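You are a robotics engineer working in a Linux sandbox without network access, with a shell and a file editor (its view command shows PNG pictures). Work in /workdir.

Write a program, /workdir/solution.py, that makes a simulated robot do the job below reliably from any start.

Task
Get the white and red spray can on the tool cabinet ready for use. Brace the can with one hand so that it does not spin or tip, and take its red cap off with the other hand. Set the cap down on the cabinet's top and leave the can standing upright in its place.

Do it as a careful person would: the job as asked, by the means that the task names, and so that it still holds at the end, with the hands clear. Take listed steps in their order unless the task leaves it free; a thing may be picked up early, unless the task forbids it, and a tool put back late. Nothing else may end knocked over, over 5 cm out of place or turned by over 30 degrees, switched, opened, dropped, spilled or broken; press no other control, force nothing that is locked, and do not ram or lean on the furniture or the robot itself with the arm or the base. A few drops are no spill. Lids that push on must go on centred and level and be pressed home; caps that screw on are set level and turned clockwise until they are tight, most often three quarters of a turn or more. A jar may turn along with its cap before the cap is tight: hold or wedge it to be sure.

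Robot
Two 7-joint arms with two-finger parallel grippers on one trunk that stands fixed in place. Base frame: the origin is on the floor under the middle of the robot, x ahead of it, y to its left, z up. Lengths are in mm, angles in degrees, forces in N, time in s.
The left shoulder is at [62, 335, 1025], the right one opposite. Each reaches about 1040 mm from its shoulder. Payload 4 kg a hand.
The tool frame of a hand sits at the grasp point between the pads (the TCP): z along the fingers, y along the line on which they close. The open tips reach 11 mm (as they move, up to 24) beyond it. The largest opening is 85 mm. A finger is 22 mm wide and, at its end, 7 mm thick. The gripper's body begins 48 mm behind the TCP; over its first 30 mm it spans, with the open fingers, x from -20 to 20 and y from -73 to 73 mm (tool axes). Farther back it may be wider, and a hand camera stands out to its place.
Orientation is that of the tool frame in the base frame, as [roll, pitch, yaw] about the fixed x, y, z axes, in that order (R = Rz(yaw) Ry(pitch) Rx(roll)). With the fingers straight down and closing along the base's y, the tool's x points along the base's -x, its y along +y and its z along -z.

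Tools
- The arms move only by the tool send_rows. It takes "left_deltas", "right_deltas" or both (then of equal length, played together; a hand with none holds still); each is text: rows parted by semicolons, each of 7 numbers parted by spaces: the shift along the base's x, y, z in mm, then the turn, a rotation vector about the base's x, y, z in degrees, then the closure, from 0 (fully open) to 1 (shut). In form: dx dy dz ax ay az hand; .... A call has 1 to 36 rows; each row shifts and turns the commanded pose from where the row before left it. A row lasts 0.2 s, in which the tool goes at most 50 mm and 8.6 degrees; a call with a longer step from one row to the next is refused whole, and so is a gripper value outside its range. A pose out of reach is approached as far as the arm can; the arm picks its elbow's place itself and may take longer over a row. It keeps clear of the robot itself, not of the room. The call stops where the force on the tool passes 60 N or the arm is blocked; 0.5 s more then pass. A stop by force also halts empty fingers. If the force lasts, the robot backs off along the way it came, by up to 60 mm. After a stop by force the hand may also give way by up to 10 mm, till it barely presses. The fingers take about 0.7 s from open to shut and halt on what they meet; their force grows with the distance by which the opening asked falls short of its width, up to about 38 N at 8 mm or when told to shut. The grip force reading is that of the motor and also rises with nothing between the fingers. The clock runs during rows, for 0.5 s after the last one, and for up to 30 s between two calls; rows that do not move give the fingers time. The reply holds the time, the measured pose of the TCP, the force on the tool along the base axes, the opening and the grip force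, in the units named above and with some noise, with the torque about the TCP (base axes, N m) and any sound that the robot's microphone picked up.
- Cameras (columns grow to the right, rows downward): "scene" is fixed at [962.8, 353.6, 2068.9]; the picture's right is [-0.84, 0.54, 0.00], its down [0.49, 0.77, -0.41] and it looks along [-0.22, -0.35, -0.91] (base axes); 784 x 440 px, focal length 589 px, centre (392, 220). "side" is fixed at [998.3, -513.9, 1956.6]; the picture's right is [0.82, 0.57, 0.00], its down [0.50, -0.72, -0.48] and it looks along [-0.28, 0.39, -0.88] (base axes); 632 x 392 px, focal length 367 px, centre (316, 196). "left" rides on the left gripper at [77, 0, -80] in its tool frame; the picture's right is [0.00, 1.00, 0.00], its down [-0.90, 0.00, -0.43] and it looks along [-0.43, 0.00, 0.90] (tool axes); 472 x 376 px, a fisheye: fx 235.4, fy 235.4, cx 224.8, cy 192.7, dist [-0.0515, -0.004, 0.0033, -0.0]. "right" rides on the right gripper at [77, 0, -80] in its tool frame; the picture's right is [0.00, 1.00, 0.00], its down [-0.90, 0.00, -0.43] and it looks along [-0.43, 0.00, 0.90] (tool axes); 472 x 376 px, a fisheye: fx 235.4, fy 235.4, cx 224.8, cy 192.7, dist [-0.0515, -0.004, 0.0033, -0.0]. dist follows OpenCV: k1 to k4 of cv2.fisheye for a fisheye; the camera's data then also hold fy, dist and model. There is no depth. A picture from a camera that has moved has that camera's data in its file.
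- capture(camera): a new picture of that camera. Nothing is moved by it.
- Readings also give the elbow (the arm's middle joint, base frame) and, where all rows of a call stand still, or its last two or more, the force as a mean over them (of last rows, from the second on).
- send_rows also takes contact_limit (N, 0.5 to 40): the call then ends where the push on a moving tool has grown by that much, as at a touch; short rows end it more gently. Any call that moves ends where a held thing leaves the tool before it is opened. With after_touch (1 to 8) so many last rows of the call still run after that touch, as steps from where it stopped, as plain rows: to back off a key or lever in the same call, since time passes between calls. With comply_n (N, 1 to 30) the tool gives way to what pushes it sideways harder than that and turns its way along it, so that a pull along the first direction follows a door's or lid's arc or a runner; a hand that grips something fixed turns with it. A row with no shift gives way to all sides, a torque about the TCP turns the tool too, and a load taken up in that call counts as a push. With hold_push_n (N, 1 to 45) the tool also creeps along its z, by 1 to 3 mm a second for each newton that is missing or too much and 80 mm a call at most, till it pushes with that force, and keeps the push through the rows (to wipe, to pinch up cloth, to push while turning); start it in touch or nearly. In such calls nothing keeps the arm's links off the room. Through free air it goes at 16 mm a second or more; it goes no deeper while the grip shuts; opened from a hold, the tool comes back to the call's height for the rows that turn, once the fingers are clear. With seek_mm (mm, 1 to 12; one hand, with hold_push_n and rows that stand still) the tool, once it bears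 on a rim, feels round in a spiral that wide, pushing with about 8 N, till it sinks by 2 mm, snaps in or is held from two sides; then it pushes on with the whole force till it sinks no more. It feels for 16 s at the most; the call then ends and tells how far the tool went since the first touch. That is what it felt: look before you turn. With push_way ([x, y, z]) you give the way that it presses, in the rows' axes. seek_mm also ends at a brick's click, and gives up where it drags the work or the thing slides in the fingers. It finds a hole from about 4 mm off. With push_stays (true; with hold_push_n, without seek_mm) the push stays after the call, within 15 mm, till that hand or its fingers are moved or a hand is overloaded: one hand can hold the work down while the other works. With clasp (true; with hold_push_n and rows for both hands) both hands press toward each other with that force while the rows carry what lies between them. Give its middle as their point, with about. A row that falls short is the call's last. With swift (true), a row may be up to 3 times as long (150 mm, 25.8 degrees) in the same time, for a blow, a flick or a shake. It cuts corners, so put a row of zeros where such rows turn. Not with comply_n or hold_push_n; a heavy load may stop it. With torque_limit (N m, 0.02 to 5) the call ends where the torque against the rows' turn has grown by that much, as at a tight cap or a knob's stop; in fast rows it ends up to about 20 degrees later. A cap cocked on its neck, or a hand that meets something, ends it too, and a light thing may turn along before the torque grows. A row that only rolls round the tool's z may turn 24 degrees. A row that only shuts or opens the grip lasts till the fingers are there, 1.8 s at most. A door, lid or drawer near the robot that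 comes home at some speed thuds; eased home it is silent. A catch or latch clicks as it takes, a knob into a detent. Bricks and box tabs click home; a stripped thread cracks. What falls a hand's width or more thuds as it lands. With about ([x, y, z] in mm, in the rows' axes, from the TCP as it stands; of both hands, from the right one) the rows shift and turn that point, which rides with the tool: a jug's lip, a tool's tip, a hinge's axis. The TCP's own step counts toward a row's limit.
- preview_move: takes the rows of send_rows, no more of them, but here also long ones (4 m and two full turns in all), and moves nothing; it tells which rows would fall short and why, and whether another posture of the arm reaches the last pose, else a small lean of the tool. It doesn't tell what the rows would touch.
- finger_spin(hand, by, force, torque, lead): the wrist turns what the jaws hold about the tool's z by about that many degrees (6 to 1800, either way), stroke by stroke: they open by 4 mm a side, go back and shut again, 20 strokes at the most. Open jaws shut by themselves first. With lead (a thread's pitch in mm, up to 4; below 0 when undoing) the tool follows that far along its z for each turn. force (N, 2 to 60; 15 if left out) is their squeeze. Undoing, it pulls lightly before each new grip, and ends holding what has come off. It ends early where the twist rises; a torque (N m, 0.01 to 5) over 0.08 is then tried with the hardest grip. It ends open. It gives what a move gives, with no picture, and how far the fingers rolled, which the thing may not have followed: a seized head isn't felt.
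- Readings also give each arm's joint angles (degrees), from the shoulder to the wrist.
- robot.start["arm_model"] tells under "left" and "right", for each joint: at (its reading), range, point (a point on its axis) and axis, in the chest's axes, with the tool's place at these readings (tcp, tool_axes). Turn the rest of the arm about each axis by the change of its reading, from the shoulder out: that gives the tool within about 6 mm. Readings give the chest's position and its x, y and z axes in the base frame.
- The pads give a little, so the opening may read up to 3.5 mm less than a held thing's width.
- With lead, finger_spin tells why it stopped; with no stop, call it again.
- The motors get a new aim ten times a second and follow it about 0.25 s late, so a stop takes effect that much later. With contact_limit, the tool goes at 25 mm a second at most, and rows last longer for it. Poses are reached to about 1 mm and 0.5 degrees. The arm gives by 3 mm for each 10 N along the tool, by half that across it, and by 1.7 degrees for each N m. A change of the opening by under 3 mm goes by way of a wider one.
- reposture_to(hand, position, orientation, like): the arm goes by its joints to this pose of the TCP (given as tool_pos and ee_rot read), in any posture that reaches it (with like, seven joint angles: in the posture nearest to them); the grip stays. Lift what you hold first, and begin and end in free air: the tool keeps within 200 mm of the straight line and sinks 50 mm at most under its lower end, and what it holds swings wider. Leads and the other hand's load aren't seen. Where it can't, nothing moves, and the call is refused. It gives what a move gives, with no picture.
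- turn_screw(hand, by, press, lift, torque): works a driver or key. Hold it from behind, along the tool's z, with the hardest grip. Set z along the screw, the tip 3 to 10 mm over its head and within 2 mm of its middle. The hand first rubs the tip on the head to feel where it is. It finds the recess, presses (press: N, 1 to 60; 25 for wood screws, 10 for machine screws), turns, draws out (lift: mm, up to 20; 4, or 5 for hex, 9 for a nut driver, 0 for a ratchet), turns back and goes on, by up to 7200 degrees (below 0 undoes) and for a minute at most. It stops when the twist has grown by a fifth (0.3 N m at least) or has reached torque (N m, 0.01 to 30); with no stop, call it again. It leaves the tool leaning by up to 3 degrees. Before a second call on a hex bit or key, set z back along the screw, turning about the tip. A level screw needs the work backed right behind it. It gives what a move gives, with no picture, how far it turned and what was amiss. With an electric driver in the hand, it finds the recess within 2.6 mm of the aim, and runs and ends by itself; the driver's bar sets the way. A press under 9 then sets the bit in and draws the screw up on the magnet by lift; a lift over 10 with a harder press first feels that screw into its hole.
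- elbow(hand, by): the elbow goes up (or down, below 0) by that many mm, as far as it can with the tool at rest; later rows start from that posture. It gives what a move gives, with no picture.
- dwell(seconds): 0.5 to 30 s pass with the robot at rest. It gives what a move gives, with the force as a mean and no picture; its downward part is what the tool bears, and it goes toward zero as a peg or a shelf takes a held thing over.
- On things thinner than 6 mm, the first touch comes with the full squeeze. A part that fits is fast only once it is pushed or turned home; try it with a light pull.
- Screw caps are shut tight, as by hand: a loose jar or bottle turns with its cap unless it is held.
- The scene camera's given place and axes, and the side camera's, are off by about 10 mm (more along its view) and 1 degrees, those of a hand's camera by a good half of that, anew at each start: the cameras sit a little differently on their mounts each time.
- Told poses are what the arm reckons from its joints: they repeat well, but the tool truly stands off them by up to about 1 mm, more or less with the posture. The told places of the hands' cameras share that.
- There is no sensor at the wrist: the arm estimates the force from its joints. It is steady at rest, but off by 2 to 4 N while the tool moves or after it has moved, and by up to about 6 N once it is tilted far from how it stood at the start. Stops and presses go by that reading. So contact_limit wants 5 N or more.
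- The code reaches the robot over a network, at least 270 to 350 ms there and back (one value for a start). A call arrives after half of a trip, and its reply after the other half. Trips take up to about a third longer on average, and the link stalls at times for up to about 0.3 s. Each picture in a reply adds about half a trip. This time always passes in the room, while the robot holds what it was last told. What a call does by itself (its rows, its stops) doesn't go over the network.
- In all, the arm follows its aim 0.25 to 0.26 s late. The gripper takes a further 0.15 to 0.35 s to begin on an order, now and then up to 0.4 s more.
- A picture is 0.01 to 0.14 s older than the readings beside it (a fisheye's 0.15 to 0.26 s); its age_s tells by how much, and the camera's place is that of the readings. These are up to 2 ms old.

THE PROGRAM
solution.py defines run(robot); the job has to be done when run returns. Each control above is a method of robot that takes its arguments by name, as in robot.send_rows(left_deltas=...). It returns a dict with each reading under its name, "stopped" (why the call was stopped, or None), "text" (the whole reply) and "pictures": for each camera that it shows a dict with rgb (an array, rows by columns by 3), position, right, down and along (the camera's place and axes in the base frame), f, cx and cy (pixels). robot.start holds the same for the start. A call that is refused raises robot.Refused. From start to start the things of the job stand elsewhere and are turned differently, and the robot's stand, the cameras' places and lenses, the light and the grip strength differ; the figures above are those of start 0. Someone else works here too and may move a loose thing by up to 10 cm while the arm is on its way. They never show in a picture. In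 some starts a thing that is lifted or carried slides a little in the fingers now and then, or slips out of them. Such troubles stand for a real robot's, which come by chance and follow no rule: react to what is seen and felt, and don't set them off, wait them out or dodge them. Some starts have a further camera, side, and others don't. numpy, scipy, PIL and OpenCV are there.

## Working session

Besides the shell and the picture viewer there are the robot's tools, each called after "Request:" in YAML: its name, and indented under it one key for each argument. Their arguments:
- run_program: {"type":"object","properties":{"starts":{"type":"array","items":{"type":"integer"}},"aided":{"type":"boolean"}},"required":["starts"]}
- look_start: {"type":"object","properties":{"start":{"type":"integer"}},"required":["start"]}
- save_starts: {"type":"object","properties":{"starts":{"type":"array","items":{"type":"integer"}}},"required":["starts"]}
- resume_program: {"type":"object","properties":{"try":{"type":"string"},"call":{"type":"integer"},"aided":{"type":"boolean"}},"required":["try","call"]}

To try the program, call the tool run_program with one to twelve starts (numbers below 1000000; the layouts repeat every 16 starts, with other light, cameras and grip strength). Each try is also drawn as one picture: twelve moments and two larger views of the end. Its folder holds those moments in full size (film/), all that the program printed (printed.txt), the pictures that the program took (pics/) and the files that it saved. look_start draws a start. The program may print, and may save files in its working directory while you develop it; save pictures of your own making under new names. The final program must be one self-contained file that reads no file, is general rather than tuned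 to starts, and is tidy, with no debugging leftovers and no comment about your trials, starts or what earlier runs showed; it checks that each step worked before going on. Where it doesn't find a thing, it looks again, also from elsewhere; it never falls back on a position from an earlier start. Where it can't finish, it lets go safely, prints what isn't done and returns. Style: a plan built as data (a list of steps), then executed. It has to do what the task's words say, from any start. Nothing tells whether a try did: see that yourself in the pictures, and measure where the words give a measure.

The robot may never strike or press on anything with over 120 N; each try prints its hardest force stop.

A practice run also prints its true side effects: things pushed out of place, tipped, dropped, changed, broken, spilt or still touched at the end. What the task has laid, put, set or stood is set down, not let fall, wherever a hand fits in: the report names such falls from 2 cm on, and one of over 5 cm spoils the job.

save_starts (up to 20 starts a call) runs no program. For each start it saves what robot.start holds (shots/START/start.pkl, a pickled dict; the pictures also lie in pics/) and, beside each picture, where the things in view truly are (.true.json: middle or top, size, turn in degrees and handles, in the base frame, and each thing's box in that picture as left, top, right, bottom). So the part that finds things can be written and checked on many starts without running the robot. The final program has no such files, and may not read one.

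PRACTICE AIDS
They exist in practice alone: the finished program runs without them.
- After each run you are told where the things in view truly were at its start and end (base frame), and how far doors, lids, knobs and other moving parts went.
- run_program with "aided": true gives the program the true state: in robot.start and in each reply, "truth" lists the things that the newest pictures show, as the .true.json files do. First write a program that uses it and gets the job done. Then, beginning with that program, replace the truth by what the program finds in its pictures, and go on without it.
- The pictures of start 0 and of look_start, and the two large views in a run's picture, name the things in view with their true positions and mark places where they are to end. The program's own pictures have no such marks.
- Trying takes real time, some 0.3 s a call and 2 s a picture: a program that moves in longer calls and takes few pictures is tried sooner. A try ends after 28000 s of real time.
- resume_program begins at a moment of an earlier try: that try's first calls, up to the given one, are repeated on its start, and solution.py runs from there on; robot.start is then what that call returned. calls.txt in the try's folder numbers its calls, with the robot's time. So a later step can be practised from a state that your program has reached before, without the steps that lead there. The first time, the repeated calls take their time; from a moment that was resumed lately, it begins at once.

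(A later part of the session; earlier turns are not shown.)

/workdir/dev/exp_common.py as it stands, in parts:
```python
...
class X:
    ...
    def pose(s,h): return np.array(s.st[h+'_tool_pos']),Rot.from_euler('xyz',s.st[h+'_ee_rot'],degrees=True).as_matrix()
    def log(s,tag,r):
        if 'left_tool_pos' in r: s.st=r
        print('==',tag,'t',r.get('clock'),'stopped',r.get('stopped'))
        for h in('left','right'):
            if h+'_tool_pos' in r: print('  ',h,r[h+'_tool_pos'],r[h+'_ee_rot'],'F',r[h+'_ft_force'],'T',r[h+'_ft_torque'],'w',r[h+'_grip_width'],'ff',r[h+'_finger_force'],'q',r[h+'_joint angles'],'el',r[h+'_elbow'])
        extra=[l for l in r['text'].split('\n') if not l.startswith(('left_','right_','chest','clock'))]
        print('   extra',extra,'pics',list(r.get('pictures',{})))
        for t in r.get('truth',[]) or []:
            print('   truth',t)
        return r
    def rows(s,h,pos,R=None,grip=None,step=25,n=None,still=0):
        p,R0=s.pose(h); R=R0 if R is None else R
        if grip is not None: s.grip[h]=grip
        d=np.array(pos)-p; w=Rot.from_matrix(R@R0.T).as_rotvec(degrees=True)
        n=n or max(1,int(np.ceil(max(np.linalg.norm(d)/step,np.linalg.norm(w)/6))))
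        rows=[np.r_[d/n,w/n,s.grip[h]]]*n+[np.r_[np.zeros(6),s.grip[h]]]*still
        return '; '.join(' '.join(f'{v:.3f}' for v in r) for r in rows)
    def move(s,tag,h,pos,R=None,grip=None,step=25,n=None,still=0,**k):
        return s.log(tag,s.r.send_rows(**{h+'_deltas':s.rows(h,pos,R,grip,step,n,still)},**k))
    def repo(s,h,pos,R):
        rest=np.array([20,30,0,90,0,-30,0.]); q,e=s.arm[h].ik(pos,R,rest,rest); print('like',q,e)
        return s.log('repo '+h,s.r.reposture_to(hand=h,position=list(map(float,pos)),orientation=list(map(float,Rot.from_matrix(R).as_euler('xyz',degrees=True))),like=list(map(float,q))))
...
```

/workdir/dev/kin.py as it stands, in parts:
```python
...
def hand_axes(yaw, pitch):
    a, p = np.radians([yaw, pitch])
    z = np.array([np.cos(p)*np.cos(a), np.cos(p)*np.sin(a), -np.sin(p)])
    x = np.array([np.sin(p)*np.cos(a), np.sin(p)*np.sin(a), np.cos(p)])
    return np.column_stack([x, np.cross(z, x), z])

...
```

View /tmp/o.png

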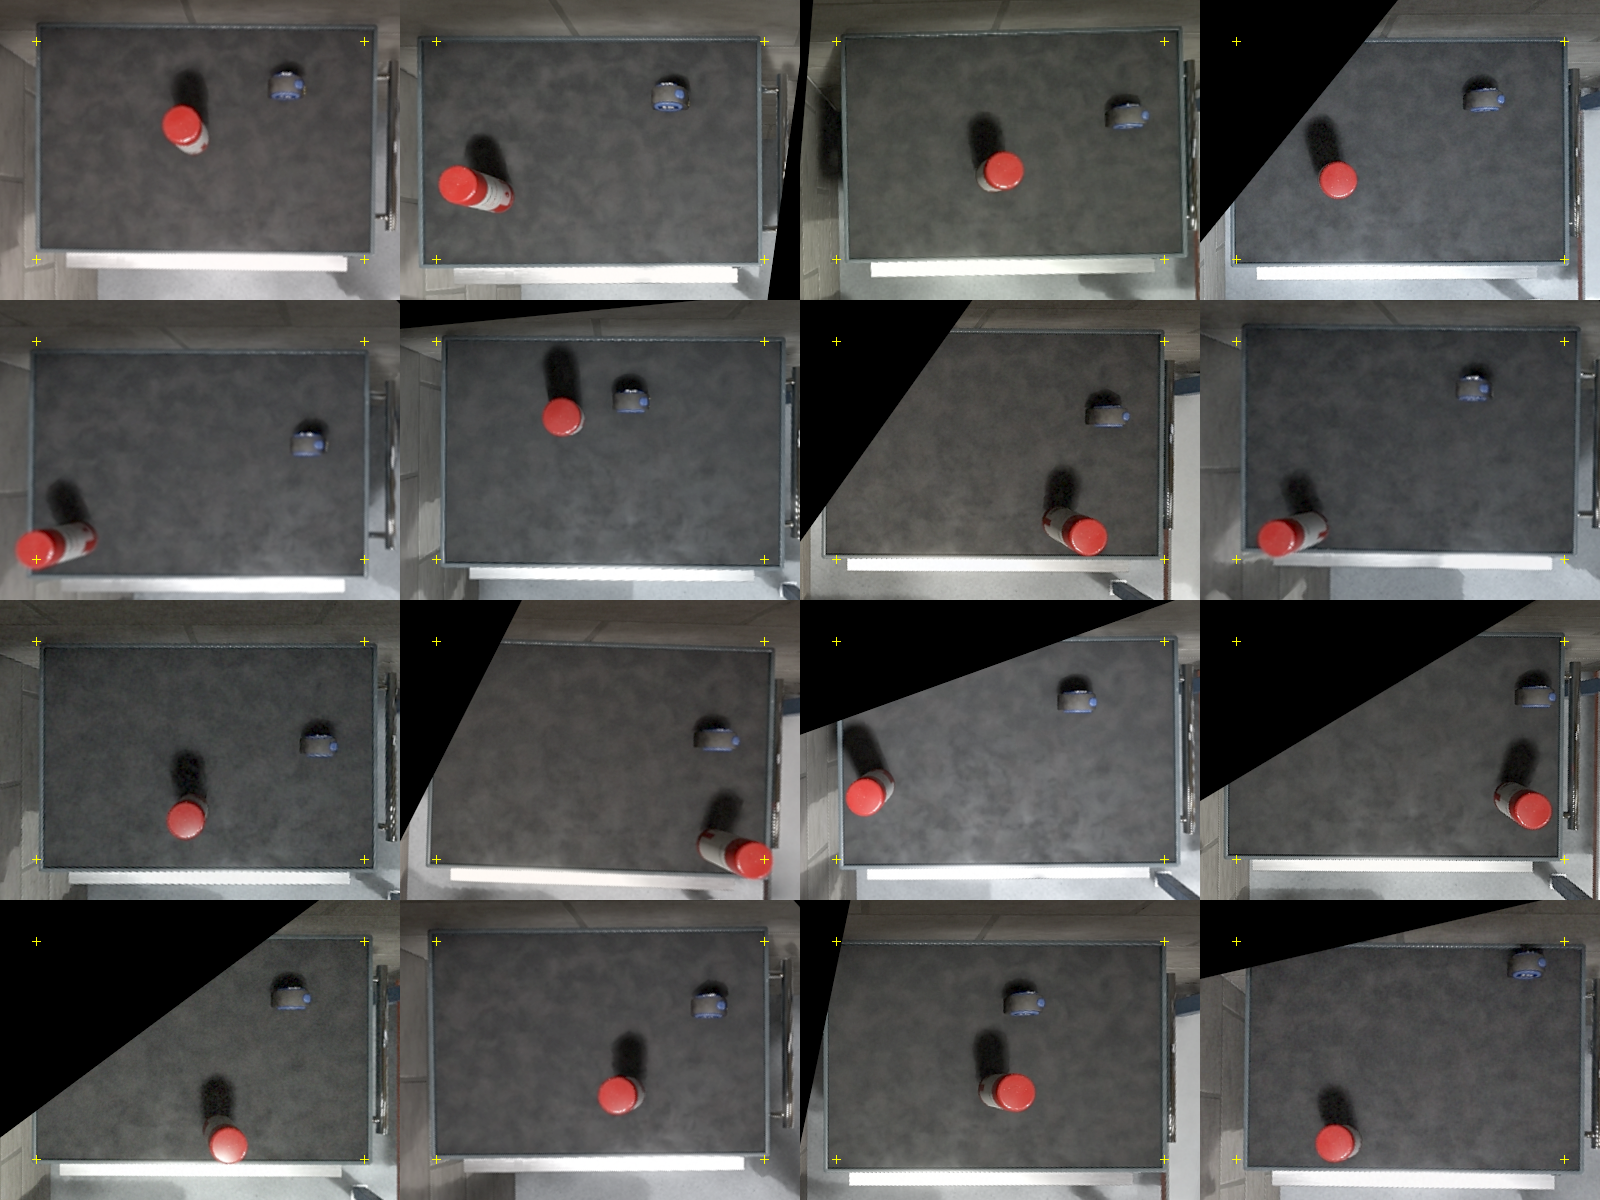

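```bash
cd /workdir; cat > dev/exp3.py <<'E'
import pickle
def run(robot):
    x=X(robot); data=[]
    def can_now(r): return np.array([t for t in r['truth'] if 'can' in t['name']][0]['centre'])
    can=can_now(robot.start); last=[None]
    def snap(tag,h):
        r=robot.capture(camera=h); data.append((tag,h,r['pictures'][h],r['truth'],x.pose(h)))
        s=[(t['name'][:4],t.get('centre')) for t in r['truth'] if t['name'][:4] in('pene','tape')]
        if s!=last[0]: print('T',tag,h,x.st['clock'],s)
        last[0]=s; return r
    mid=np.clip(can[1],-150,150); P={};R={}
    for h,sg in(('left',1),('right',-1)):
        P[h]=np.array([np.clip(can[0]-280,480,660),mid+sg*150,1270]); d=can-P[h]
        R[h]=hand_axes(np.degrees(np.arctan2(d[1],d[0])),25)
        x.repo(h,P[h],R[h])
    for roll in(-40,40,0):
        Z=Rot.from_euler('z',roll,degrees=True).as_matrix()
        x.log('roll',robot.send_rows(**{h+'_deltas':x.rows(h,P[h],R[h]@Z,n=10,still=2) for h in P}))
        for h in P: r=snap(f'roll{roll}',h)
    for h in P:
        can=can_now(r); d=can-P[h]; Rn=hand_axes(np.degrees(np.arctan2(d[1],d[0])),30)
        x.move('near',h,np.r_[can[:2],1125]-130*Rn[:,2],Rn,still=1,step=35)
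        r=snap('near',h)
        x.move('back',h,P[h],R[h],step=45)
    snap('end','left')
    pickle.dump(data,open('data.pkl','wb'))
E
sed -i "s/^        for t in r.get('truth',\[\]) or \[\]:/        for t in []:/" dev/exp_common.py
cat dev/kin.py dev/exp_common.py dev/exp3.py > solution.py
```

```text
(no output)
```

Request:
run_program:
  starts: [16,17,18,19,20,21,22,23]
  aided: true

```text
start 16: the program ran to its end; ended at 38 s after 18 calls; force stops 0; side effects: none; picture: runs/008_start16/film.png
truly, at the start (base frame, mm): penetrating oil can middle [920.0, 46.0, 1041.0], turned 141.0 degrees; tool cabinet top top [917.0, 20.0, 960.0], turned -90.0 degrees
truly, at the end (base frame, mm): penetrating oil can middle [920.0, 46.0, 1041.0], turned 141.0 degrees; tool cabinet top top [917.0, 20.0, 960.0], turned -90.0 degrees; lid middle [920.0, 46.0, 1113.0], turned 141.0 degrees
truly, parts that move: top tool cabinet drawer slides from 0 (shut) to 375 (open) mm: 0 at the start, 0 to 0 on the way, 0 at the end; second tool cabinet drawer slides from 0 (shut) to 375 (open) mm: 0 at the start, 0 to 0 on the way, 0 at the end
 of: [210.0, -230.0]", "right joints allow a turn about the tool's z of: [210.0, -220.0]", 'hardest press of base, trunk or arm so far: 67 N', 'stops so far: 1'] pics []
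== near t 28.8 stopped None
   left [821.0, 99.1, 1189.6] [-179.2, -59.9, -28.9] F [0.1, 1.2, -2.2] T [-0.25, -0.41, -0.11] w 85.1 ff 0.0 q [-5.6, 35.8, -33.6, 63.9, 11.5, 25.7, 9.0] el [302.0, 359.9, 1368.1]
   right [640.7, -103.4, 1270.6] [180.0, -64.6, 28.0] F [-2.0, 1.4, -0.9] T [-0.11, -0.16, -0.55] w 85.1 ff 0.0 q [6.2, 5.2, -10.6, 92.4, -28.4, 20.8, 32.6] el [97.0, -331.0, 1444.1]
   extra ["left joints allow a turn about the tool's z of: [200.0, -230.0]", 'hardest press of base, trunk or arm so far: 67 N', 'stops so far: 1'] pics []
T near left 28.8 [('pene', [920.0, 46.0, 1041.0]), ('tape', [1016.0, -139.0, 993.0])]
== back t 31.3 stopped None
   left [640.2, 196.7, 1269.8] [-179.8, -65.0, -28.2] F [0.9, 0.1, -1.6] T [-0.09, -0.4, 0.04] w 85.1 ff 0.1 q [-63.2, 13.8, -77.7, 93.8, -17.4, 21.8, 34.5] el [93.0, 419.2, 1435.1]
   right [640.8, -103.5, 1270.7] [180.0, -64.6, 28.0] F [-1.3, 1.9, -1.0] T [-0.12, -0.07, -0.51] w 85.1 ff 0.1 q [6.1, 5.2, -10.6, 92.3, -28.5, 20.9, 32.7] el [97.0, -332.0, 1444.1]
   extra ["left joints allow a turn about the tool's z of: [210.0, -230.0]", 'hardest press of base, trunk or arm so far: 67 N', 'stops so far: 1'] pics []
== near t 33.9 stopped None
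   left [640.2, 196.4, 1270.0] [179.9, -65.0, -28.1] F [-0.1, -0.3, -1.4] T [-0.07, -0.39, 0.12] w 85.1 ff 0.1 q [-63.1, 14.0, -77.7, 93.6, -17.4, 22.1, 34.5] el [94.0, 420.1, 1435.0]
   right [820.3, -7.2, 1190.0] [179.8, -60.2, 28.8] F [-0.5, 1.7, 0.4] T [-0.15, 0.17, -0.46] w 85.1 ff 0.0 q [20.0, 35.8, -0.3, 58.4, -16.0, 26.8, 18.7] el [293.1, -251.1, 1365.8]
   extra ["right joints allow a turn about the tool's z of: [220.0, -200.0]", 'hardest press of base, trunk or arm so far: 67 N', 'stops so far: 1'] pics []
== back t 37.0 stopped None
   left [640.2, 196.3, 1270.0] [179.9, -65.0, -28.1] F [0.2, -0.2, -0.6] T [0.03, -0.2, 0.1] w 85.1 ff 0.0 q [-63.1, 14.0, -77.7, 93.6, -17.4, 22.1, 34.5] el [94.0, 420.1, 1435.0]
   right [640.5, -103.9, 1269.6] [179.8, -64.9, 28.1] F [-2.4, 1.4, -0.9] T [-0.11, -0.23, -0.6] w 85.1 ff 0.1 q [4.0, 5.2, -13.0, 92.9, -28.5, 20.0, 32.9] el [97.0, -333.0, 1444.0]
   extra ["right joints allow a turn about the tool's z of: [210.0, -220.0]", 'hardest press of base, trunk or arm so far: 67 N', 'stops so far: 1'] pics []
T end left 37.0 [('pene', [920.0, 46.0, 1041.0])]

start 17: the program ran to its end; ended at 37 s after 18 calls; force stops 0; side effects: none; picture: runs/008_start17/film.png
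truly, at the start (base frame, mm): penetrating oil can middle [780.0, 206.0, 1041.0], turned -15.0 degrees; tool cabinet top top [867.0, 20.0, 960.0], turned -90.0 degrees
truly, at the end (base frame, mm): penetrating oil can middle [780.0, 206.0, 1041.0], turned -15.0 degrees; tool cabinet top top [867.0, 20.0, 960.0], turned -90.0 degrees; lid middle [780.0, 206.0, 1113.0], turned -15.0 degrees
truly, parts that move: top tool cabinet drawer slides from 0 (shut) to 375 (open) mm: 0 at the start, 0 to 0 on the way, 0 at the end; second tool cabinet drawer slides from 0 (shut) to 375 (open) mm: 0 at the start, 0 to 0 on the way, 0 at the end
ool's z of: [220.0, -250.0]", "right joints allow a turn about the tool's z of: [230.0, -230.0]", 'hardest press of base, trunk or arm so far: 64 N', 'stops so far: 2'] pics []
== near t 28.9 stopped None
   left [673.8, 240.9, 1189.7] [179.5, -60.0, -18.2] F [0.6, -0.2, -1.1] T [-0.1, -0.2, 0.1] w 85.1 ff 0.0 q [44.0, 10.4, 52.4, 101.0, -67.7, 29.5, 70.7] el [123.9, 279.0, 1438.4]
   right [500.1, -0.7, 1270.9] [-179.8, -64.9, 36.5] F [1.0, -2.1, 3.1] T [-0.05, 0.43, 0.45] w 85.1 ff 0.0 q [27.5, -5.6, -8.0, 103.1, -5.1, 17.6, 4.6] el [25.1, -353.9, 1443.0]
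   extra ["left joints allow a turn about the tool's z of: [110.0, -250.0]", 'hardest press of base, trunk or arm so far: 64 N', 'stops so far: 2'] pics []
== back t 31.1 stopped None
   left [498.9, 300.7, 1269.9] [-179.5, -65.4, -18.8] F [-0.4, -0.4, -3.6] T [-0.2, -0.56, 0.24] w 85.1 ff 0.0 q [24.6, -22.6, 25.8, 113.6, -26.5, 27.2, 40.6] el [-82.0, 402.0, 1414.1]
   right [500.1, 0.1, 1270.9] [-179.8, -64.9, 36.6] F [0.4, 0.0, 2.3] T [-0.02, 0.3, 0.07] w 85.1 ff 0.1 q [27.4, -5.6, -8.2, 103.1, -4.8, 17.6, 4.4] el [25.1, -353.9, 1443.0]
   extra ["left joints allow a turn about the tool's z of: [220.0, -250.0]", 'hardest press of base, trunk or arm so far: 64 N', 'stops so far: 2'] pics []
== near t 33.7 stopped None
   left [499.5, 300.3, 1269.6] [-179.7, -65.2, -18.7] F [-0.8, 0.6, -1.3] T [-0.09, -0.38, 0.12] w 85.1 ff 0.0 q [24.5, -22.4, 25.8, 113.4, -26.6, 27.5, 40.6] el [-80.9, 400.9, 1415.0]
   right [689.6, 139.4, 1189.8] [179.4, -60.1, 36.9] F [0.1, -1.9, 1.9] T [0.17, 0.08, 0.42] w 85.1 ff 0.1 q [33.6, 29.6, -5.7, 69.2, 9.5, 21.4, -7.2] el [236.0, -220.1, 1390.9]
   extra ["right joints allow a turn about the tool's z of: [220.0, -220.0]", 'hardest press of base, trunk or arm so far: 64 N', 'stops so far: 2'] pics []
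T near right 33.7 [('pene', [780.0, 206.0, 1041.0]), ('tape', [966.0, -139.0, 993.0])]
== back t 36.2 stopped None
   left [499.4, 300.2, 1269.7] [-179.7, -65.2, -18.7] F [-0.9, -0.4, -4.1] T [-0.3, -0.76, 0.37] w 85.1 ff 0.1 q [24.5, -22.4, 25.8, 113.4, -26.6, 27.5, 40.6] el [-80.9, 400.9, 1415.0]
   right [499.9, -0.5, 1270.0] [-179.1, -65.3, 35.5] F [-0.3, -0.8, 2.3] T [0.03, 0.15, 0.11] w 85.1 ff 0.1 q [26.9, -5.7, -8.8, 103.7, -3.5, 16.6, 2.4] el [24.0, -353.9, 1443.0]
   extra ["right joints allow a turn about the tool's z of: [230.0, -230.0]", 'hardest press of base, trunk or arm so far: 64 N', 'stops so far: 2'] pics []
T end left 36.2 [('pene', [780.0, 206.0, 1041.0])]

start 18: the program ran to its end; ended at 46 s after 18 calls; force stops 0; side effects: none; picture: runs/008_start18/film.png
truly, at the start (base frame, mm): penetrating oil can middle [857.0, 112.0, 1041.0], turned -34.0 degrees; tool cabinet top top [917.0, 70.0, 960.0], turned -90.0 degrees
truly, at the end (base frame, mm): penetrating oil can middle [857.0, 112.0, 1041.0], turned -34.0 degrees; tool cabinet top top [917.0, 70.0, 960.0], turned -90.0 degrees; lid middle [857.0, 112.0, 1113.0], turned -34.0 degrees
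truly, parts that move: top tool cabinet drawer slides from 0 (shut) to 375 (open) mm: 0 at the start, 0 to 0 on the way, 0 at the end; second tool cabinet drawer slides from 0 (shut) to 375 (open) mm: 0 at the start, 0 to 0 on the way, 0 at the end
, -28.7] F [0.5, -1.8, -0.7] T [0.06, 0.19, -0.02] w 85.2 ff 0.0 q [-6.6, -4.8, 6.4, 102.6, 119.4, -42.9, -106.4] el [25.0, 331.2, 1444.1]
   right [577.2, -37.9, 1269.2] [179.7, -65.2, 28.5] F [2.1, -5.0, -1.6] T [-0.15, 0.16, 0.53] w 85.2 ff 0.1 q [29.1, 0.3, -1.2, 98.2, 6.8, 16.3, -7.3] el [65.0, -334.0, 1446.0]
   extra ["left joints allow a turn about the tool's z of: [280.0, -70.0]", "right joints allow a turn about the tool's z of: [170.0, -180.0]"] pics []
== near t 37.5 stopped None
   left [757.6, 164.4, 1190.1] [-179.7, -60.0, -28.1] F [-0.1, -2.2, -0.6] T [0.16, 0.13, 0.1] w 85.2 ff 0.0 q [6.0, 21.7, 1.4, 81.3, 131.5, -27.4, -123.1] el [215.1, 319.1, 1416.0]
   right [577.2, -38.2, 1269.1] [179.8, -65.2, 28.5] F [3.3, -5.2, 1.4] T [-0.37, 0.64, 0.63] w 85.2 ff 0.1 q [29.1, 0.3, -1.2, 98.3, 6.7, 16.3, -7.1] el [65.0, -334.0, 1446.0]
   extra ["left joints allow a turn about the tool's z of: [330.0, -60.0]"] pics []
T near left 37.5 [('pene', [857.0, 112.0, 1041.0]), ('tape', [963.0, -150.0, 993.0])]
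== back t 39.9 stopped None
   left [577.2, 262.4, 1269.8] [-180.0, -65.2, -28.1] F [1.6, -1.3, -1.3] T [0.03, 0.13, -0.02] w 85.2 ff 0.1 q [-9.2, -4.8, 4.0, 102.8, 118.5, -42.7, -105.9] el [25.0, 329.9, 1444.1]
   right [577.2, -38.1, 1269.0] [179.8, -65.2, 28.4] F [4.7, -3.9, 1.8] T [-0.51, 0.53, 0.6] w 85.2 ff 0.1 q [29.1, 0.3, -1.2, 98.3, 6.6, 16.3, -7.1] el [65.0, -334.0, 1446.0]
   extra ["left joints allow a turn about the tool's z of: [280.0, -70.0]"] pics []
== near t 42.5 stopped None
   left [577.5, 262.2, 1270.1] [179.9, -65.0, -28.1] F [1.2, -1.3, -2.1] T [-0.01, 0.0, -0.02] w 85.2 ff 0.1 q [-9.2, -4.7, 4.0, 102.6, 118.8, -42.9, -106.2] el [25.0, 329.9, 1444.1]
   right [757.4, 58.4, 1189.7] [179.9, -59.9, 28.4] F [4.1, -5.1, 0.2] T [-0.06, 0.48, 0.65] w 85.2 ff 0.0 q [26.6, 31.5, -5.2, 65.8, 9.6, 23.1, -7.8] el [259.0, -237.1, 1384.0]
   extra ["right joints allow a turn about the tool's z of: [210.0, -220.0]"] pics []
== back t 44.9 stopped None
   left [577.2, 261.9, 1270.2] [179.9, -65.0, -28.1] F [0.6, -1.1, -1.9] T [-0.01, 0.04, -0.04] w 85.2 ff 0.0 q [-9.2, -4.7, 4.0, 102.6, 118.8, -42.9, -106.2] el [25.0, 329.9, 1444.1]
   right [576.6, -38.3, 1271.1] [-179.5, -65.0, 27.8] F [3.1, -4.5, 1.0] T [-0.33, 0.48, 0.61] w 85.2 ff 0.0 q [23.5, 0.4, -6.7, 97.5, 5.9, 17.2, -6.6] el [64.1, -334.0, 1446.0]
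   extra ["right joints allow a turn about the tool's z of: [170.0, -180.0]"] pics []
T end left 44.9 [('pene', [857.0, 112.0, 1041.0])]

start 19: the program ran to its end; ended at 46 s after 18 calls; force stops 0; side effects: none; picture: runs/008_start19/film.png
truly, at the start (base frame, mm): penetrating oil can middle [913.0, 202.0, 1041.0], turned -163.0 degrees; tool cabinet top top [967.0, 70.0, 960.0], turned -90.0 degrees
truly, at the end (base frame, mm): penetrating oil can middle [913.0, 202.0, 1041.0], turned -163.0 degrees; tool cabinet top top [967.0, 70.0, 960.0], turned -90.0 degrees; lid middle [913.0, 202.0, 1113.0], turned -163.0 degrees
truly, parts that move: top tool cabinet drawer slides from 0 (shut) to 375 (open) mm: 0 at the start, 0 to 0 on the way, 0 at the end; second tool cabinet drawer slides from 0 (shut) to 375 (open) mm: 0 at the start, 0 to 0 on the way, 0 at the end
] F [1.6, -1.8, -0.5] T [0.11, -0.01, 0.04] w 85.3 ff 0.0 q [14.7, -0.2, 26.4, 98.2, 123.9, -34.1, -114.7] el [63.0, 335.1, 1446.2]
   right [632.7, 0.2, 1269.9] [179.6, -65.0, 35.7] F [2.6, 1.7, 1.6] T [0.07, 0.56, 0.02] w 85.3 ff 0.0 q [12.1, 10.5, -17.0, 86.9, -14.3, 18.9, 19.3] el [134.8, -320.0, 1439.1]
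   extra ["left joints allow a turn about the tool's z of: [290.0, -60.0]", "right joints allow a turn about the tool's z of: [220.0, -220.0]"] pics []
== near t 36.5 stopped None
   left [806.6, 239.4, 1189.4] [179.2, -60.2, -18.7] F [3.3, -1.6, -0.5] T [0.06, 0.27, 0.0] w 85.3 ff 0.1 q [17.3, 27.2, 28.6, 75.6, 116.9, -34.7, -119.6] el [248.0, 278.0, 1397.9]
   right [632.9, -0.1, 1270.0] [179.6, -65.0, 35.7] F [3.4, 1.7, 2.0] T [-0.04, 0.75, 0.03] w 85.3 ff 0.1 q [12.0, 10.5, -17.0, 86.9, -14.4, 19.0, 19.4] el [134.8, -320.0, 1439.1]
   extra ["left joints allow a turn about the tool's z of: [330.0, -60.0]"] pics []
== back t 38.9 stopped None
   left [632.7, 299.7, 1270.0] [-179.5, -65.1, -19.6] F [2.8, -0.3, -0.3] T [0.02, 0.1, -0.03] w 85.3 ff 0.0 q [18.7, -0.6, 30.0, 98.8, 123.9, -33.3, -114.4] el [60.8, 336.0, 1446.1]
   right [633.0, 0.0, 1270.0] [179.7, -65.0, 35.7] F [3.6, 1.8, 0.7] T [0.05, 0.58, 0.08] w 85.3 ff 0.0 q [12.0, 10.6, -17.0, 86.9, -14.4, 19.0, 19.4] el [134.8, -320.0, 1439.1]
   extra ["left joints allow a turn about the tool's z of: [290.0, -60.0]"] pics []
== near t 41.6 stopped None
   left [633.0, 300.0, 1270.3] [-179.5, -65.0, -19.6] F [2.6, -0.2, 0.4] T [0.02, 0.11, 0.04] w 85.3 ff 0.1 q [18.6, -0.5, 30.0, 98.5, 124.2, -33.6, -114.8] el [60.8, 336.0, 1446.1]
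   right [822.0, 136.3, 1189.5] [-179.8, -60.1, 35.9] F [2.6, 0.7, 1.8] T [-0.01, 0.6, 0.01] w 85.3 ff 0.1 q [27.9, 48.5, -4.9, 34.4, -4.1, 37.4, 8.8] el [341.1, -186.9, 1304.0]
   extra ["right joints allow a turn about the tool's z of: [200.0, -180.0]"] pics []
T near right 41.6 [('pene', [913.0, 202.0, 1041.0]), ('tape', [1066.0, -95.0, 993.0])]
== back t 45.0 stopped None
   left [632.7, 300.2, 1270.4] [-179.5, -65.0, -19.6] F [2.0, -0.4, 0.0] T [0.01, -0.09, -0.08] w 85.3 ff 0.0 q [18.6, -0.5, 30.1, 98.5, 124.2, -33.7, -114.7] el [60.8, 336.0, 1446.1]
   right [633.5, 0.9, 1270.2] [-179.6, -64.9, 35.3] F [2.4, 1.0, 1.4] T [-0.09, 0.55, -0.04] w 85.3 ff 0.1 q [10.4, 10.8, -18.8, 86.6, -14.4, 19.2, 19.5] el [137.0, -321.9, 1438.1]
   extra ["right joints allow a turn about the tool's z of: [220.0, -220.0]"] pics []
T end left 45.0 [('pene', [913.0, 202.0, 1041.0])]

start 20: the program ran to its end; ended at 40 s after 18 calls; force stops 0; side effects: none; picture: runs/008_start20/film.png
truly, at the start (base frame, mm): penetrating oil can middle [767.0, 255.0, 1041.0], turned 25.0 degrees; tool cabinet top top [917.0, 20.0, 960.0], turned -90.0 degrees
truly, at the end (base frame, mm): penetrating oil can middle [767.0, 255.0, 1041.0], turned 25.0 degrees; tool cabinet top top [917.0, 20.0, 960.0], turned -90.0 degrees; lid middle [767.0, 255.0, 1113.0], turned 25.0 degrees
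truly, parts that move: top tool cabinet drawer slides from 0 (shut) to 375 (open) mm: 0 at the start, 0 to 0 on the way, 0 at the end
 allow a turn about the tool's z of: [180.0, -270.0]"] pics []
== roll t 26.5 stopped None
   left [486.9, 299.7, 1269.9] [-179.0, -65.0, -9.7] F [0.9, -2.5, 0.1] T [0.37, -0.1, 0.4] w 85.0 ff 0.0 q [15.5, -24.0, 10.7, 115.4, -2.0, 23.4, 7.5] el [-101.9, 380.7, 1410.0]
   right [486.8, 0.0, 1270.4] [-179.9, -65.0, 42.3] F [-2.8, -2.0, 0.5] T [0.02, -0.23, 0.07] w 85.0 ff 0.0 q [39.5, -7.2, 6.0, 104.7, -23.8, 19.2, 26.9] el [22.9, -367.0, 1442.1]
   extra ["left joints allow a turn about the tool's z of: [230.0, -240.0]", "right joints allow a turn about the tool's z of: [220.0, -230.0]"] pics []
== near t 30.0 stopped None
   left [656.4, 272.2, 1190.1] [179.5, -59.9, -8.9] F [1.2, -2.0, -0.5] T [0.12, -0.13, 0.08] w 85.0 ff 0.0 q [32.8, 4.4, 33.4, 104.6, -40.1, 15.4, 41.7] el [93.9, 316.0, 1444.0]
   right [487.2, 0.0, 1270.3] [-180.0, -65.0, 42.3] F [-1.4, -1.2, 1.2] T [-0.21, -0.15, 0.3] w 85.0 ff 0.1 q [39.5, -7.1, 6.1, 104.7, -23.8, 19.2, 27.1] el [24.0, -367.0, 1442.1]
   extra ["left joints allow a turn about the tool's z of: [140.0, -240.0]"] pics []
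== back t 32.6 stopped None
   left [486.4, 301.3, 1269.8] [-179.7, -65.0, -9.6] F [2.4, -1.3, -1.2] T [0.35, -0.01, 0.07] w 85.0 ff 0.0 q [16.5, -24.2, 12.0, 115.4, -3.4, 23.7, 9.3] el [-103.0, 383.9, 1408.9]
   right [487.2, 0.1, 1270.3] [-179.9, -65.0, 42.2] F [-1.4, -1.8, 0.7] T [0.0, -0.3, 0.28] w 85.0 ff 0.1 q [39.5, -7.1, 6.1, 104.7, -23.9, 19.3, 27.1] el [24.0, -367.0, 1442.1]
   extra ["left joints allow a turn about the tool's z of: [230.0, -240.0]"] pics []
== near t 35.2 stopped None
   left [486.6, 301.6, 1270.2] [-179.8, -64.8, -9.5] F [1.9, -2.0, -1.6] T [0.35, -0.04, 0.04] w 85.0 ff 0.1 q [16.6, -24.1, 12.2, 115.1, -3.5, 24.0, 9.5] el [-102.0, 384.0, 1409.0]
   right [683.7, 179.3, 1189.7] [180.0, -60.0, 42.3] F [-0.5, -2.9, 1.3] T [0.1, -0.09, 0.26] w 85.0 ff 0.1 q [42.9, 32.3, 10.1, 64.5, -23.2, 24.9, 20.5] el [229.0, -180.0, 1380.0]
   extra ["right joints allow a turn about the tool's z of: [220.0, -210.0]"] pics []
== back t 38.8 stopped None
   left [486.7, 301.3, 1270.1] [-179.8, -64.8, -9.5] F [1.7, -2.4, -1.4] T [0.15, -0.05, 0.19] w 85.0 ff 0.1 q [16.6, -24.1, 12.2, 115.1, -3.5, 23.9, 9.4] el [-102.0, 384.0, 1409.0]
   right [487.4, 0.2, 1270.3] [179.8, -65.0, 42.4] F [-1.7, 0.0, 1.3] T [-0.14, -0.14, 0.12] w 85.0 ff 0.1 q [37.4, -7.0, 4.0, 104.5, -23.9, 19.3, 27.0] el [23.0, -365.1, 1442.0]
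   extra ["right joints allow a turn about the tool's z of: [220.0, -230.0]"] pics []

start 21: the program ran to its end; ended at 45 s after 18 calls; force stops 0; side effects: none; picture: runs/008_start21/film.png
truly, at the start (base frame, mm): penetrating oil can middle [934.0, 157.0, 1041.0], turned 163.0 degrees; tool cabinet top top [867.0, 70.0, 960.0], turned -90.0 degrees
truly, at the end (base frame, mm): penetrating oil can middle [934.0, 157.0, 1041.0], turned 163.0 degrees; tool cabinet top top [867.0, 70.0, 960.0], turned -90.0 degrees; lid middle [934.0, 157.0, 1113.0], turned 163.0 degrees; top tool cabinet drawer middle [768.0, 70.0, 872.0], slid to 0.0 (shut 0.0, open 375.0); tape measure middle [966.0, 34.0, 993.0], turned -90.0 degrees
truly, parts that move: top tool cabinet drawer slides from 0 (shut) to 375 (open) mm: 0 at the start, 0 to 0 on the way, 0 at the end
low a turn about the tool's z of: [190.0, -260.0]"] pics []
== roll t 33.8 stopped None
   left [654.1, 300.3, 1270.3] [-179.1, -65.3, -28.0] F [-1.1, 0.2, -0.9] T [-0.09, -0.05, 0.16] w 85.3 ff 0.1 q [9.3, 6.1, 28.9, 92.4, 113.6, -47.7, -102.2] el [107.9, 328.0, 1442.9]
   right [653.9, 0.1, 1269.9] [-179.7, -65.2, 29.1] F [1.2, 1.2, -1.0] T [-0.26, -0.2, -0.1] w 85.3 ff 0.1 q [26.9, 11.9, -2.1, 84.9, -0.9, 18.0, 1.3] el [140.2, -296.0, 1437.1]
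   extra ["left joints allow a turn about the tool's z of: [280.0, -70.0]", "right joints allow a turn about the tool's z of: [220.0, -220.0]"] pics []
== near t 37.2 stopped None
   left [833.5, 207.0, 1189.4] [179.7, -59.7, -26.7] F [-0.9, 1.0, -0.5] T [-0.31, 0.17, 0.04] w 85.3 ff 0.0 q [14.9, 33.3, 28.4, 65.2, 114.8, -43.7, -118.0] el [287.0, 276.0, 1374.9]
   right [654.0, -0.2, 1269.9] [-179.6, -65.2, 29.1] F [1.9, 0.0, -1.1] T [-0.23, -0.2, 0.07] w 85.3 ff 0.1 q [26.9, 11.9, -2.1, 84.9, -0.8, 18.0, 1.2] el [140.2, -296.0, 1437.1]
   extra ["left joints allow a turn about the tool's z of: [320.0, -60.0]"] pics []
== back t 39.5 stopped None
   left [654.3, 300.7, 1270.4] [179.9, -65.1, -26.7] F [-0.8, -0.5, 0.0] T [-0.06, 0.16, 0.42] w 85.3 ff 0.1 q [9.5, 6.1, 28.9, 92.2, 114.1, -47.5, -103.2] el [107.9, 328.1, 1443.2]
   right [654.0, 0.1, 1269.9] [-179.6, -65.2, 29.1] F [-0.5, 0.8, -2.2] T [-0.04, -0.4, -0.07] w 85.3 ff 0.0 q [26.8, 11.9, -2.2, 84.9, -0.9, 18.0, 1.3] el [140.2, -296.0, 1437.1]
   extra ["left joints allow a turn about the tool's z of: [280.0, -70.0]"] pics []
== near t 42.0 stopped None
   left [654.4, 300.5, 1270.4] [179.9, -64.9, -26.7] F [-1.9, 0.2, 0.8] T [-0.06, 0.25, 0.24] w 85.3 ff 0.0 q [9.5, 6.2, 29.0, 92.0, 114.3, -47.8, -103.4] el [108.9, 328.1, 1443.2]
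   right [836.0, 101.5, 1189.5] [179.9, -59.9, 29.3] F [-0.8, 3.2, -1.2] T [-0.28, -0.31, -0.45] w 85.3 ff 0.0 q [28.9, 46.9, -0.1, 37.1, -0.1, 36.0, 0.3] el [332.0, -186.1, 1312.1]
   extra ["right joints allow a turn about the tool's z of: [190.0, -190.0]"] pics []
== back t 44.5 stopped None
   left [654.4, 300.3, 1270.2] [179.8, -64.9, -26.7] F [-2.6, 2.5, 0.7] T [-0.3, 0.0, 0.0] w 85.3 ff 0.1 q [9.5, 6.2, 29.0, 92.0, 114.3, -47.8, -103.4] el [108.9, 328.1, 1443.2]
   right [653.8, -0.2, 1270.4] [179.7, -64.9, 29.3] F [0.9, -0.3, -0.4] T [-0.14, -0.24, 0.03] w 85.3 ff 0.1 q [28.0, 11.9, -1.2, 84.5, 0.8, 18.7, -0.5] el [138.9, -294.1, 1437.0]
   extra ["right joints allow a turn about the tool's z of: [220.0, -220.0]"] pics []

start 22: the program ran to its end; ended at 48 s after 18 calls; force stops 0; side effects: none; picture: runs/008_start22/film.png
truly, at the start (base frame, mm): penetrating oil can middle [811.0, -113.0, 1041.0], turned -10.0 degrees; tool cabinet top top [967.0, 20.0, 960.0], turned -90.0 degrees
truly, at the end (base frame, mm): penetrating oil can middle [811.0, -113.0, 1041.0], turned -10.0 degrees; tool cabinet top top [967.0, 20.0, 960.0], turned -90.0 degrees; lid middle [811.0, -113.0, 1113.0], turned -10.0 degrees
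truly, parts that move: top tool cabinet drawer slides from 0 (shut) to 375 (open) mm: 0 at the start, 0 to 0 on the way, 0 at the end; second tool cabinet drawer slides from 0 (shut) to 375 (open) mm: 0 at the start, 0 to 0 on the way, 0 at the end
 0.1 q [17.2, -4.7, -16.3, 102.5, 14.3, 17.6, -16.9] el [27.0, 346.0, 1444.2]
   right [531.3, -262.7, 1269.6] [-179.6, -64.9, 27.8] F [-0.8, 3.9, -0.2] T [-0.13, 0.01, -0.49] w 85.2 ff 0.1 q [-16.4, -10.7, 0.1, 107.5, 118.4, -46.5, -105.6] el [-16.9, -313.0, 1438.0]
   extra ["left joints allow a turn about the tool's z of: [210.0, -230.0]", "right joints allow a turn about the tool's z of: [70.0, -320.0]"] pics []
== near t 38.8 stopped None
   left [711.3, -60.4, 1190.2] [179.9, -60.2, -28.1] F [1.9, -0.6, -0.2] T [-0.03, -0.06, -0.18] w 85.2 ff 0.0 q [22.7, 26.8, -15.7, 74.7, 31.4, 21.4, -27.8] el [236.2, 263.1, 1400.9]
   right [531.2, -262.8, 1269.7] [-179.5, -64.9, 27.7] F [-1.4, 4.1, 0.4] T [0.02, -0.09, -0.75] w 85.2 ff 0.0 q [-16.4, -10.7, 0.1, 107.5, 118.4, -46.5, -105.6] el [-16.9, -313.0, 1438.0]
   extra ["left joints allow a turn about the tool's z of: [230.0, -220.0]"] pics []
T near left 38.8 [('pene', [811.0, -113.0, 1041.0]), ('tape', [1022.0, -200.0, 993.0])]
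== back t 41.9 stopped None
   left [531.5, 37.3, 1270.0] [-179.6, -65.0, -28.4] F [2.2, -0.5, -0.9] T [-0.34, -0.12, -0.36] w 85.2 ff 0.0 q [15.6, -4.6, -17.9, 102.2, 14.5, 17.9, -17.3] el [27.0, 345.2, 1444.0]
   right [531.3, -262.7, 1269.7] [-179.5, -64.9, 27.7] F [-2.1, 3.6, -0.2] T [0.07, -0.11, -0.77] w 85.2 ff 0.1 q [-16.4, -10.7, 0.1, 107.5, 118.4, -46.5, -105.6] el [-16.9, -313.0, 1438.0]
   extra ["left joints allow a turn about the tool's z of: [240.0, -230.0]"] pics []
== near t 44.6 stopped None
   left [531.7, 37.4, 1269.9] [-179.6, -65.0, -28.4] F [2.8, -0.3, -2.8] T [-0.27, -0.29, -0.42] w 85.2 ff 0.1 q [15.6, -4.6, -17.9, 102.2, 14.5, 17.9, -17.3] el [27.0, 345.2, 1444.0]
   right [711.7, -166.0, 1189.8] [179.6, -60.1, 28.7] F [-0.8, 3.5, 1.5] T [-0.26, 0.27, -0.67] w 85.2 ff 0.1 q [-2.5, 16.3, -9.9, 89.7, 133.5, -23.5, -122.3] el [176.0, -340.9, 1428.9]
   extra ["right joints allow a turn about the tool's z of: [60.0, -330.0]"] pics []
== back t 47.1 stopped None
   left [531.9, 36.4, 1269.3] [-179.6, -65.0, -28.4] F [3.7, -0.7, -0.5] T [-0.1, 0.01, -0.25] w 85.2 ff 0.0 q [15.5, -4.5, -18.1, 102.2, 14.8, 17.8, -17.6] el [28.0, 345.0, 1444.0]
   right [530.3, -263.6, 1270.9] [-179.7, -65.1, 27.7] F [1.2, 3.1, -0.1] T [0.14, 0.11, -0.57] w 85.2 ff 0.1 q [-18.7, -11.0, -1.7, 107.6, 117.9, -46.8, -105.3] el [-18.1, -309.0, 1438.2]
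   extra ["right joints allow a turn about the tool's z of: [70.0, -320.0]"] pics []
T end left 47.1 [('pene', [811.0, -113.0, 1041.0])]

start 23: the program crashed; ended at 11 s after 3 calls; force stops 0; side effects: none; picture: runs/008_start23/film.png
truly, at the start (base frame, mm): penetrating oil can middle [688.0, 216.0, 1041.0], turned 162.0 degrees; tool cabinet top top [867.0, 20.0, 960.0], turned -90.0 degrees; lid middle [688.0, 216.0, 1113.0], turned 162.0 degrees
truly, at the end (base frame, mm): penetrating oil can middle [688.0, 216.0, 1041.0], turned 162.0 degrees; tool cabinet top top [867.0, 20.0, 960.0], turned -90.0 degrees; lid middle [688.0, 216.0, 1113.0], turned 162.0 degrees
like [ 42.1 -29.6  34.3 113.9  -5.   28.2  23.5] 4.761534160670711e-06
== repo left t 4.4 stopped stopped (left hand): the arm was blocked (upper arm on something outside); the commanded pose is now the measured one
   left [398.3, 282.9, 1200.7] [-162.3, 2.8, -135.0] F [-0.4, -1.5, 0.1] T [0.02, 0.02, -0.13] w 85.1 ff 0.1 q [65.4, -14.4, 49.3, 88.2, 4.6, 84.4, 120.3] el [24.9, 423.9, 1432.8]
   right [376.2, -6.7, 1233.0] [179.9, 0.0, 180.0] F [-1.0, -0.7, 0.3] T [0.02, -0.19, -0.07] w 85.1 ff 0.0 q [44.9, 23.3, -1.2, 42.1, 0.5, 114.6, 134.2] el [182.0, -216.1, 1411.0]
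   extra ['the left upper arm leant on something, up to 65 N', 'hardest press of base, trunk or arm so far: 62 N', 'stops so far: 1', 'stopped (left hand): the arm was blocked (upper arm on something outside); the commanded pose is now the measured one'] pics []
like [ 44.6  -7.7  12.9 105.1 -34.4  22.   40.1] 2.370227745796487e-06
== repo right t 10.1 stopped None
   left [398.2, 282.8, 1200.7] [-162.3, 2.7, -135.0] F [1.1, -2.7, -1.7] T [0.07, 0.23, -0.14] w 85.1 ff 0.0 q [65.4, -14.4, 49.4, 88.2, 4.6, 84.4, 120.3] el [24.9, 423.9, 1432.8]
   right [479.5, 0.1, 1269.7] [-179.5, -65.1, 45.8] F [-0.2, -3.5, 0.1] T [-0.01, -0.09, 0.02] w 85.1 ff 0.0 q [43.0, -7.7, 11.8, 105.2, -36.1, 22.3, 41.7] el [24.1, -371.1, 1442.1]
   extra ['hardest press of base, trunk or arm so far: 62 N', 'stops so far: 1'] pics []
Traceback (most recent call last):
  File "solution.py", line 88, in run
    x.log('roll',robot.send_rows(**{h+'_deltas':x.rows(h,P[h],R[h]@Z,n=10,still=2) for h in P}))
                 ~~~~~~~~~~~~~~~^^^^^^^^^^^^^^^^^^^^^^^^^^^^^^^^^^^^^^^^^^^^^^^^^^^^^^^^^^^^^^^
Refused: row 1 steps farther than a row can; nothing moved
```

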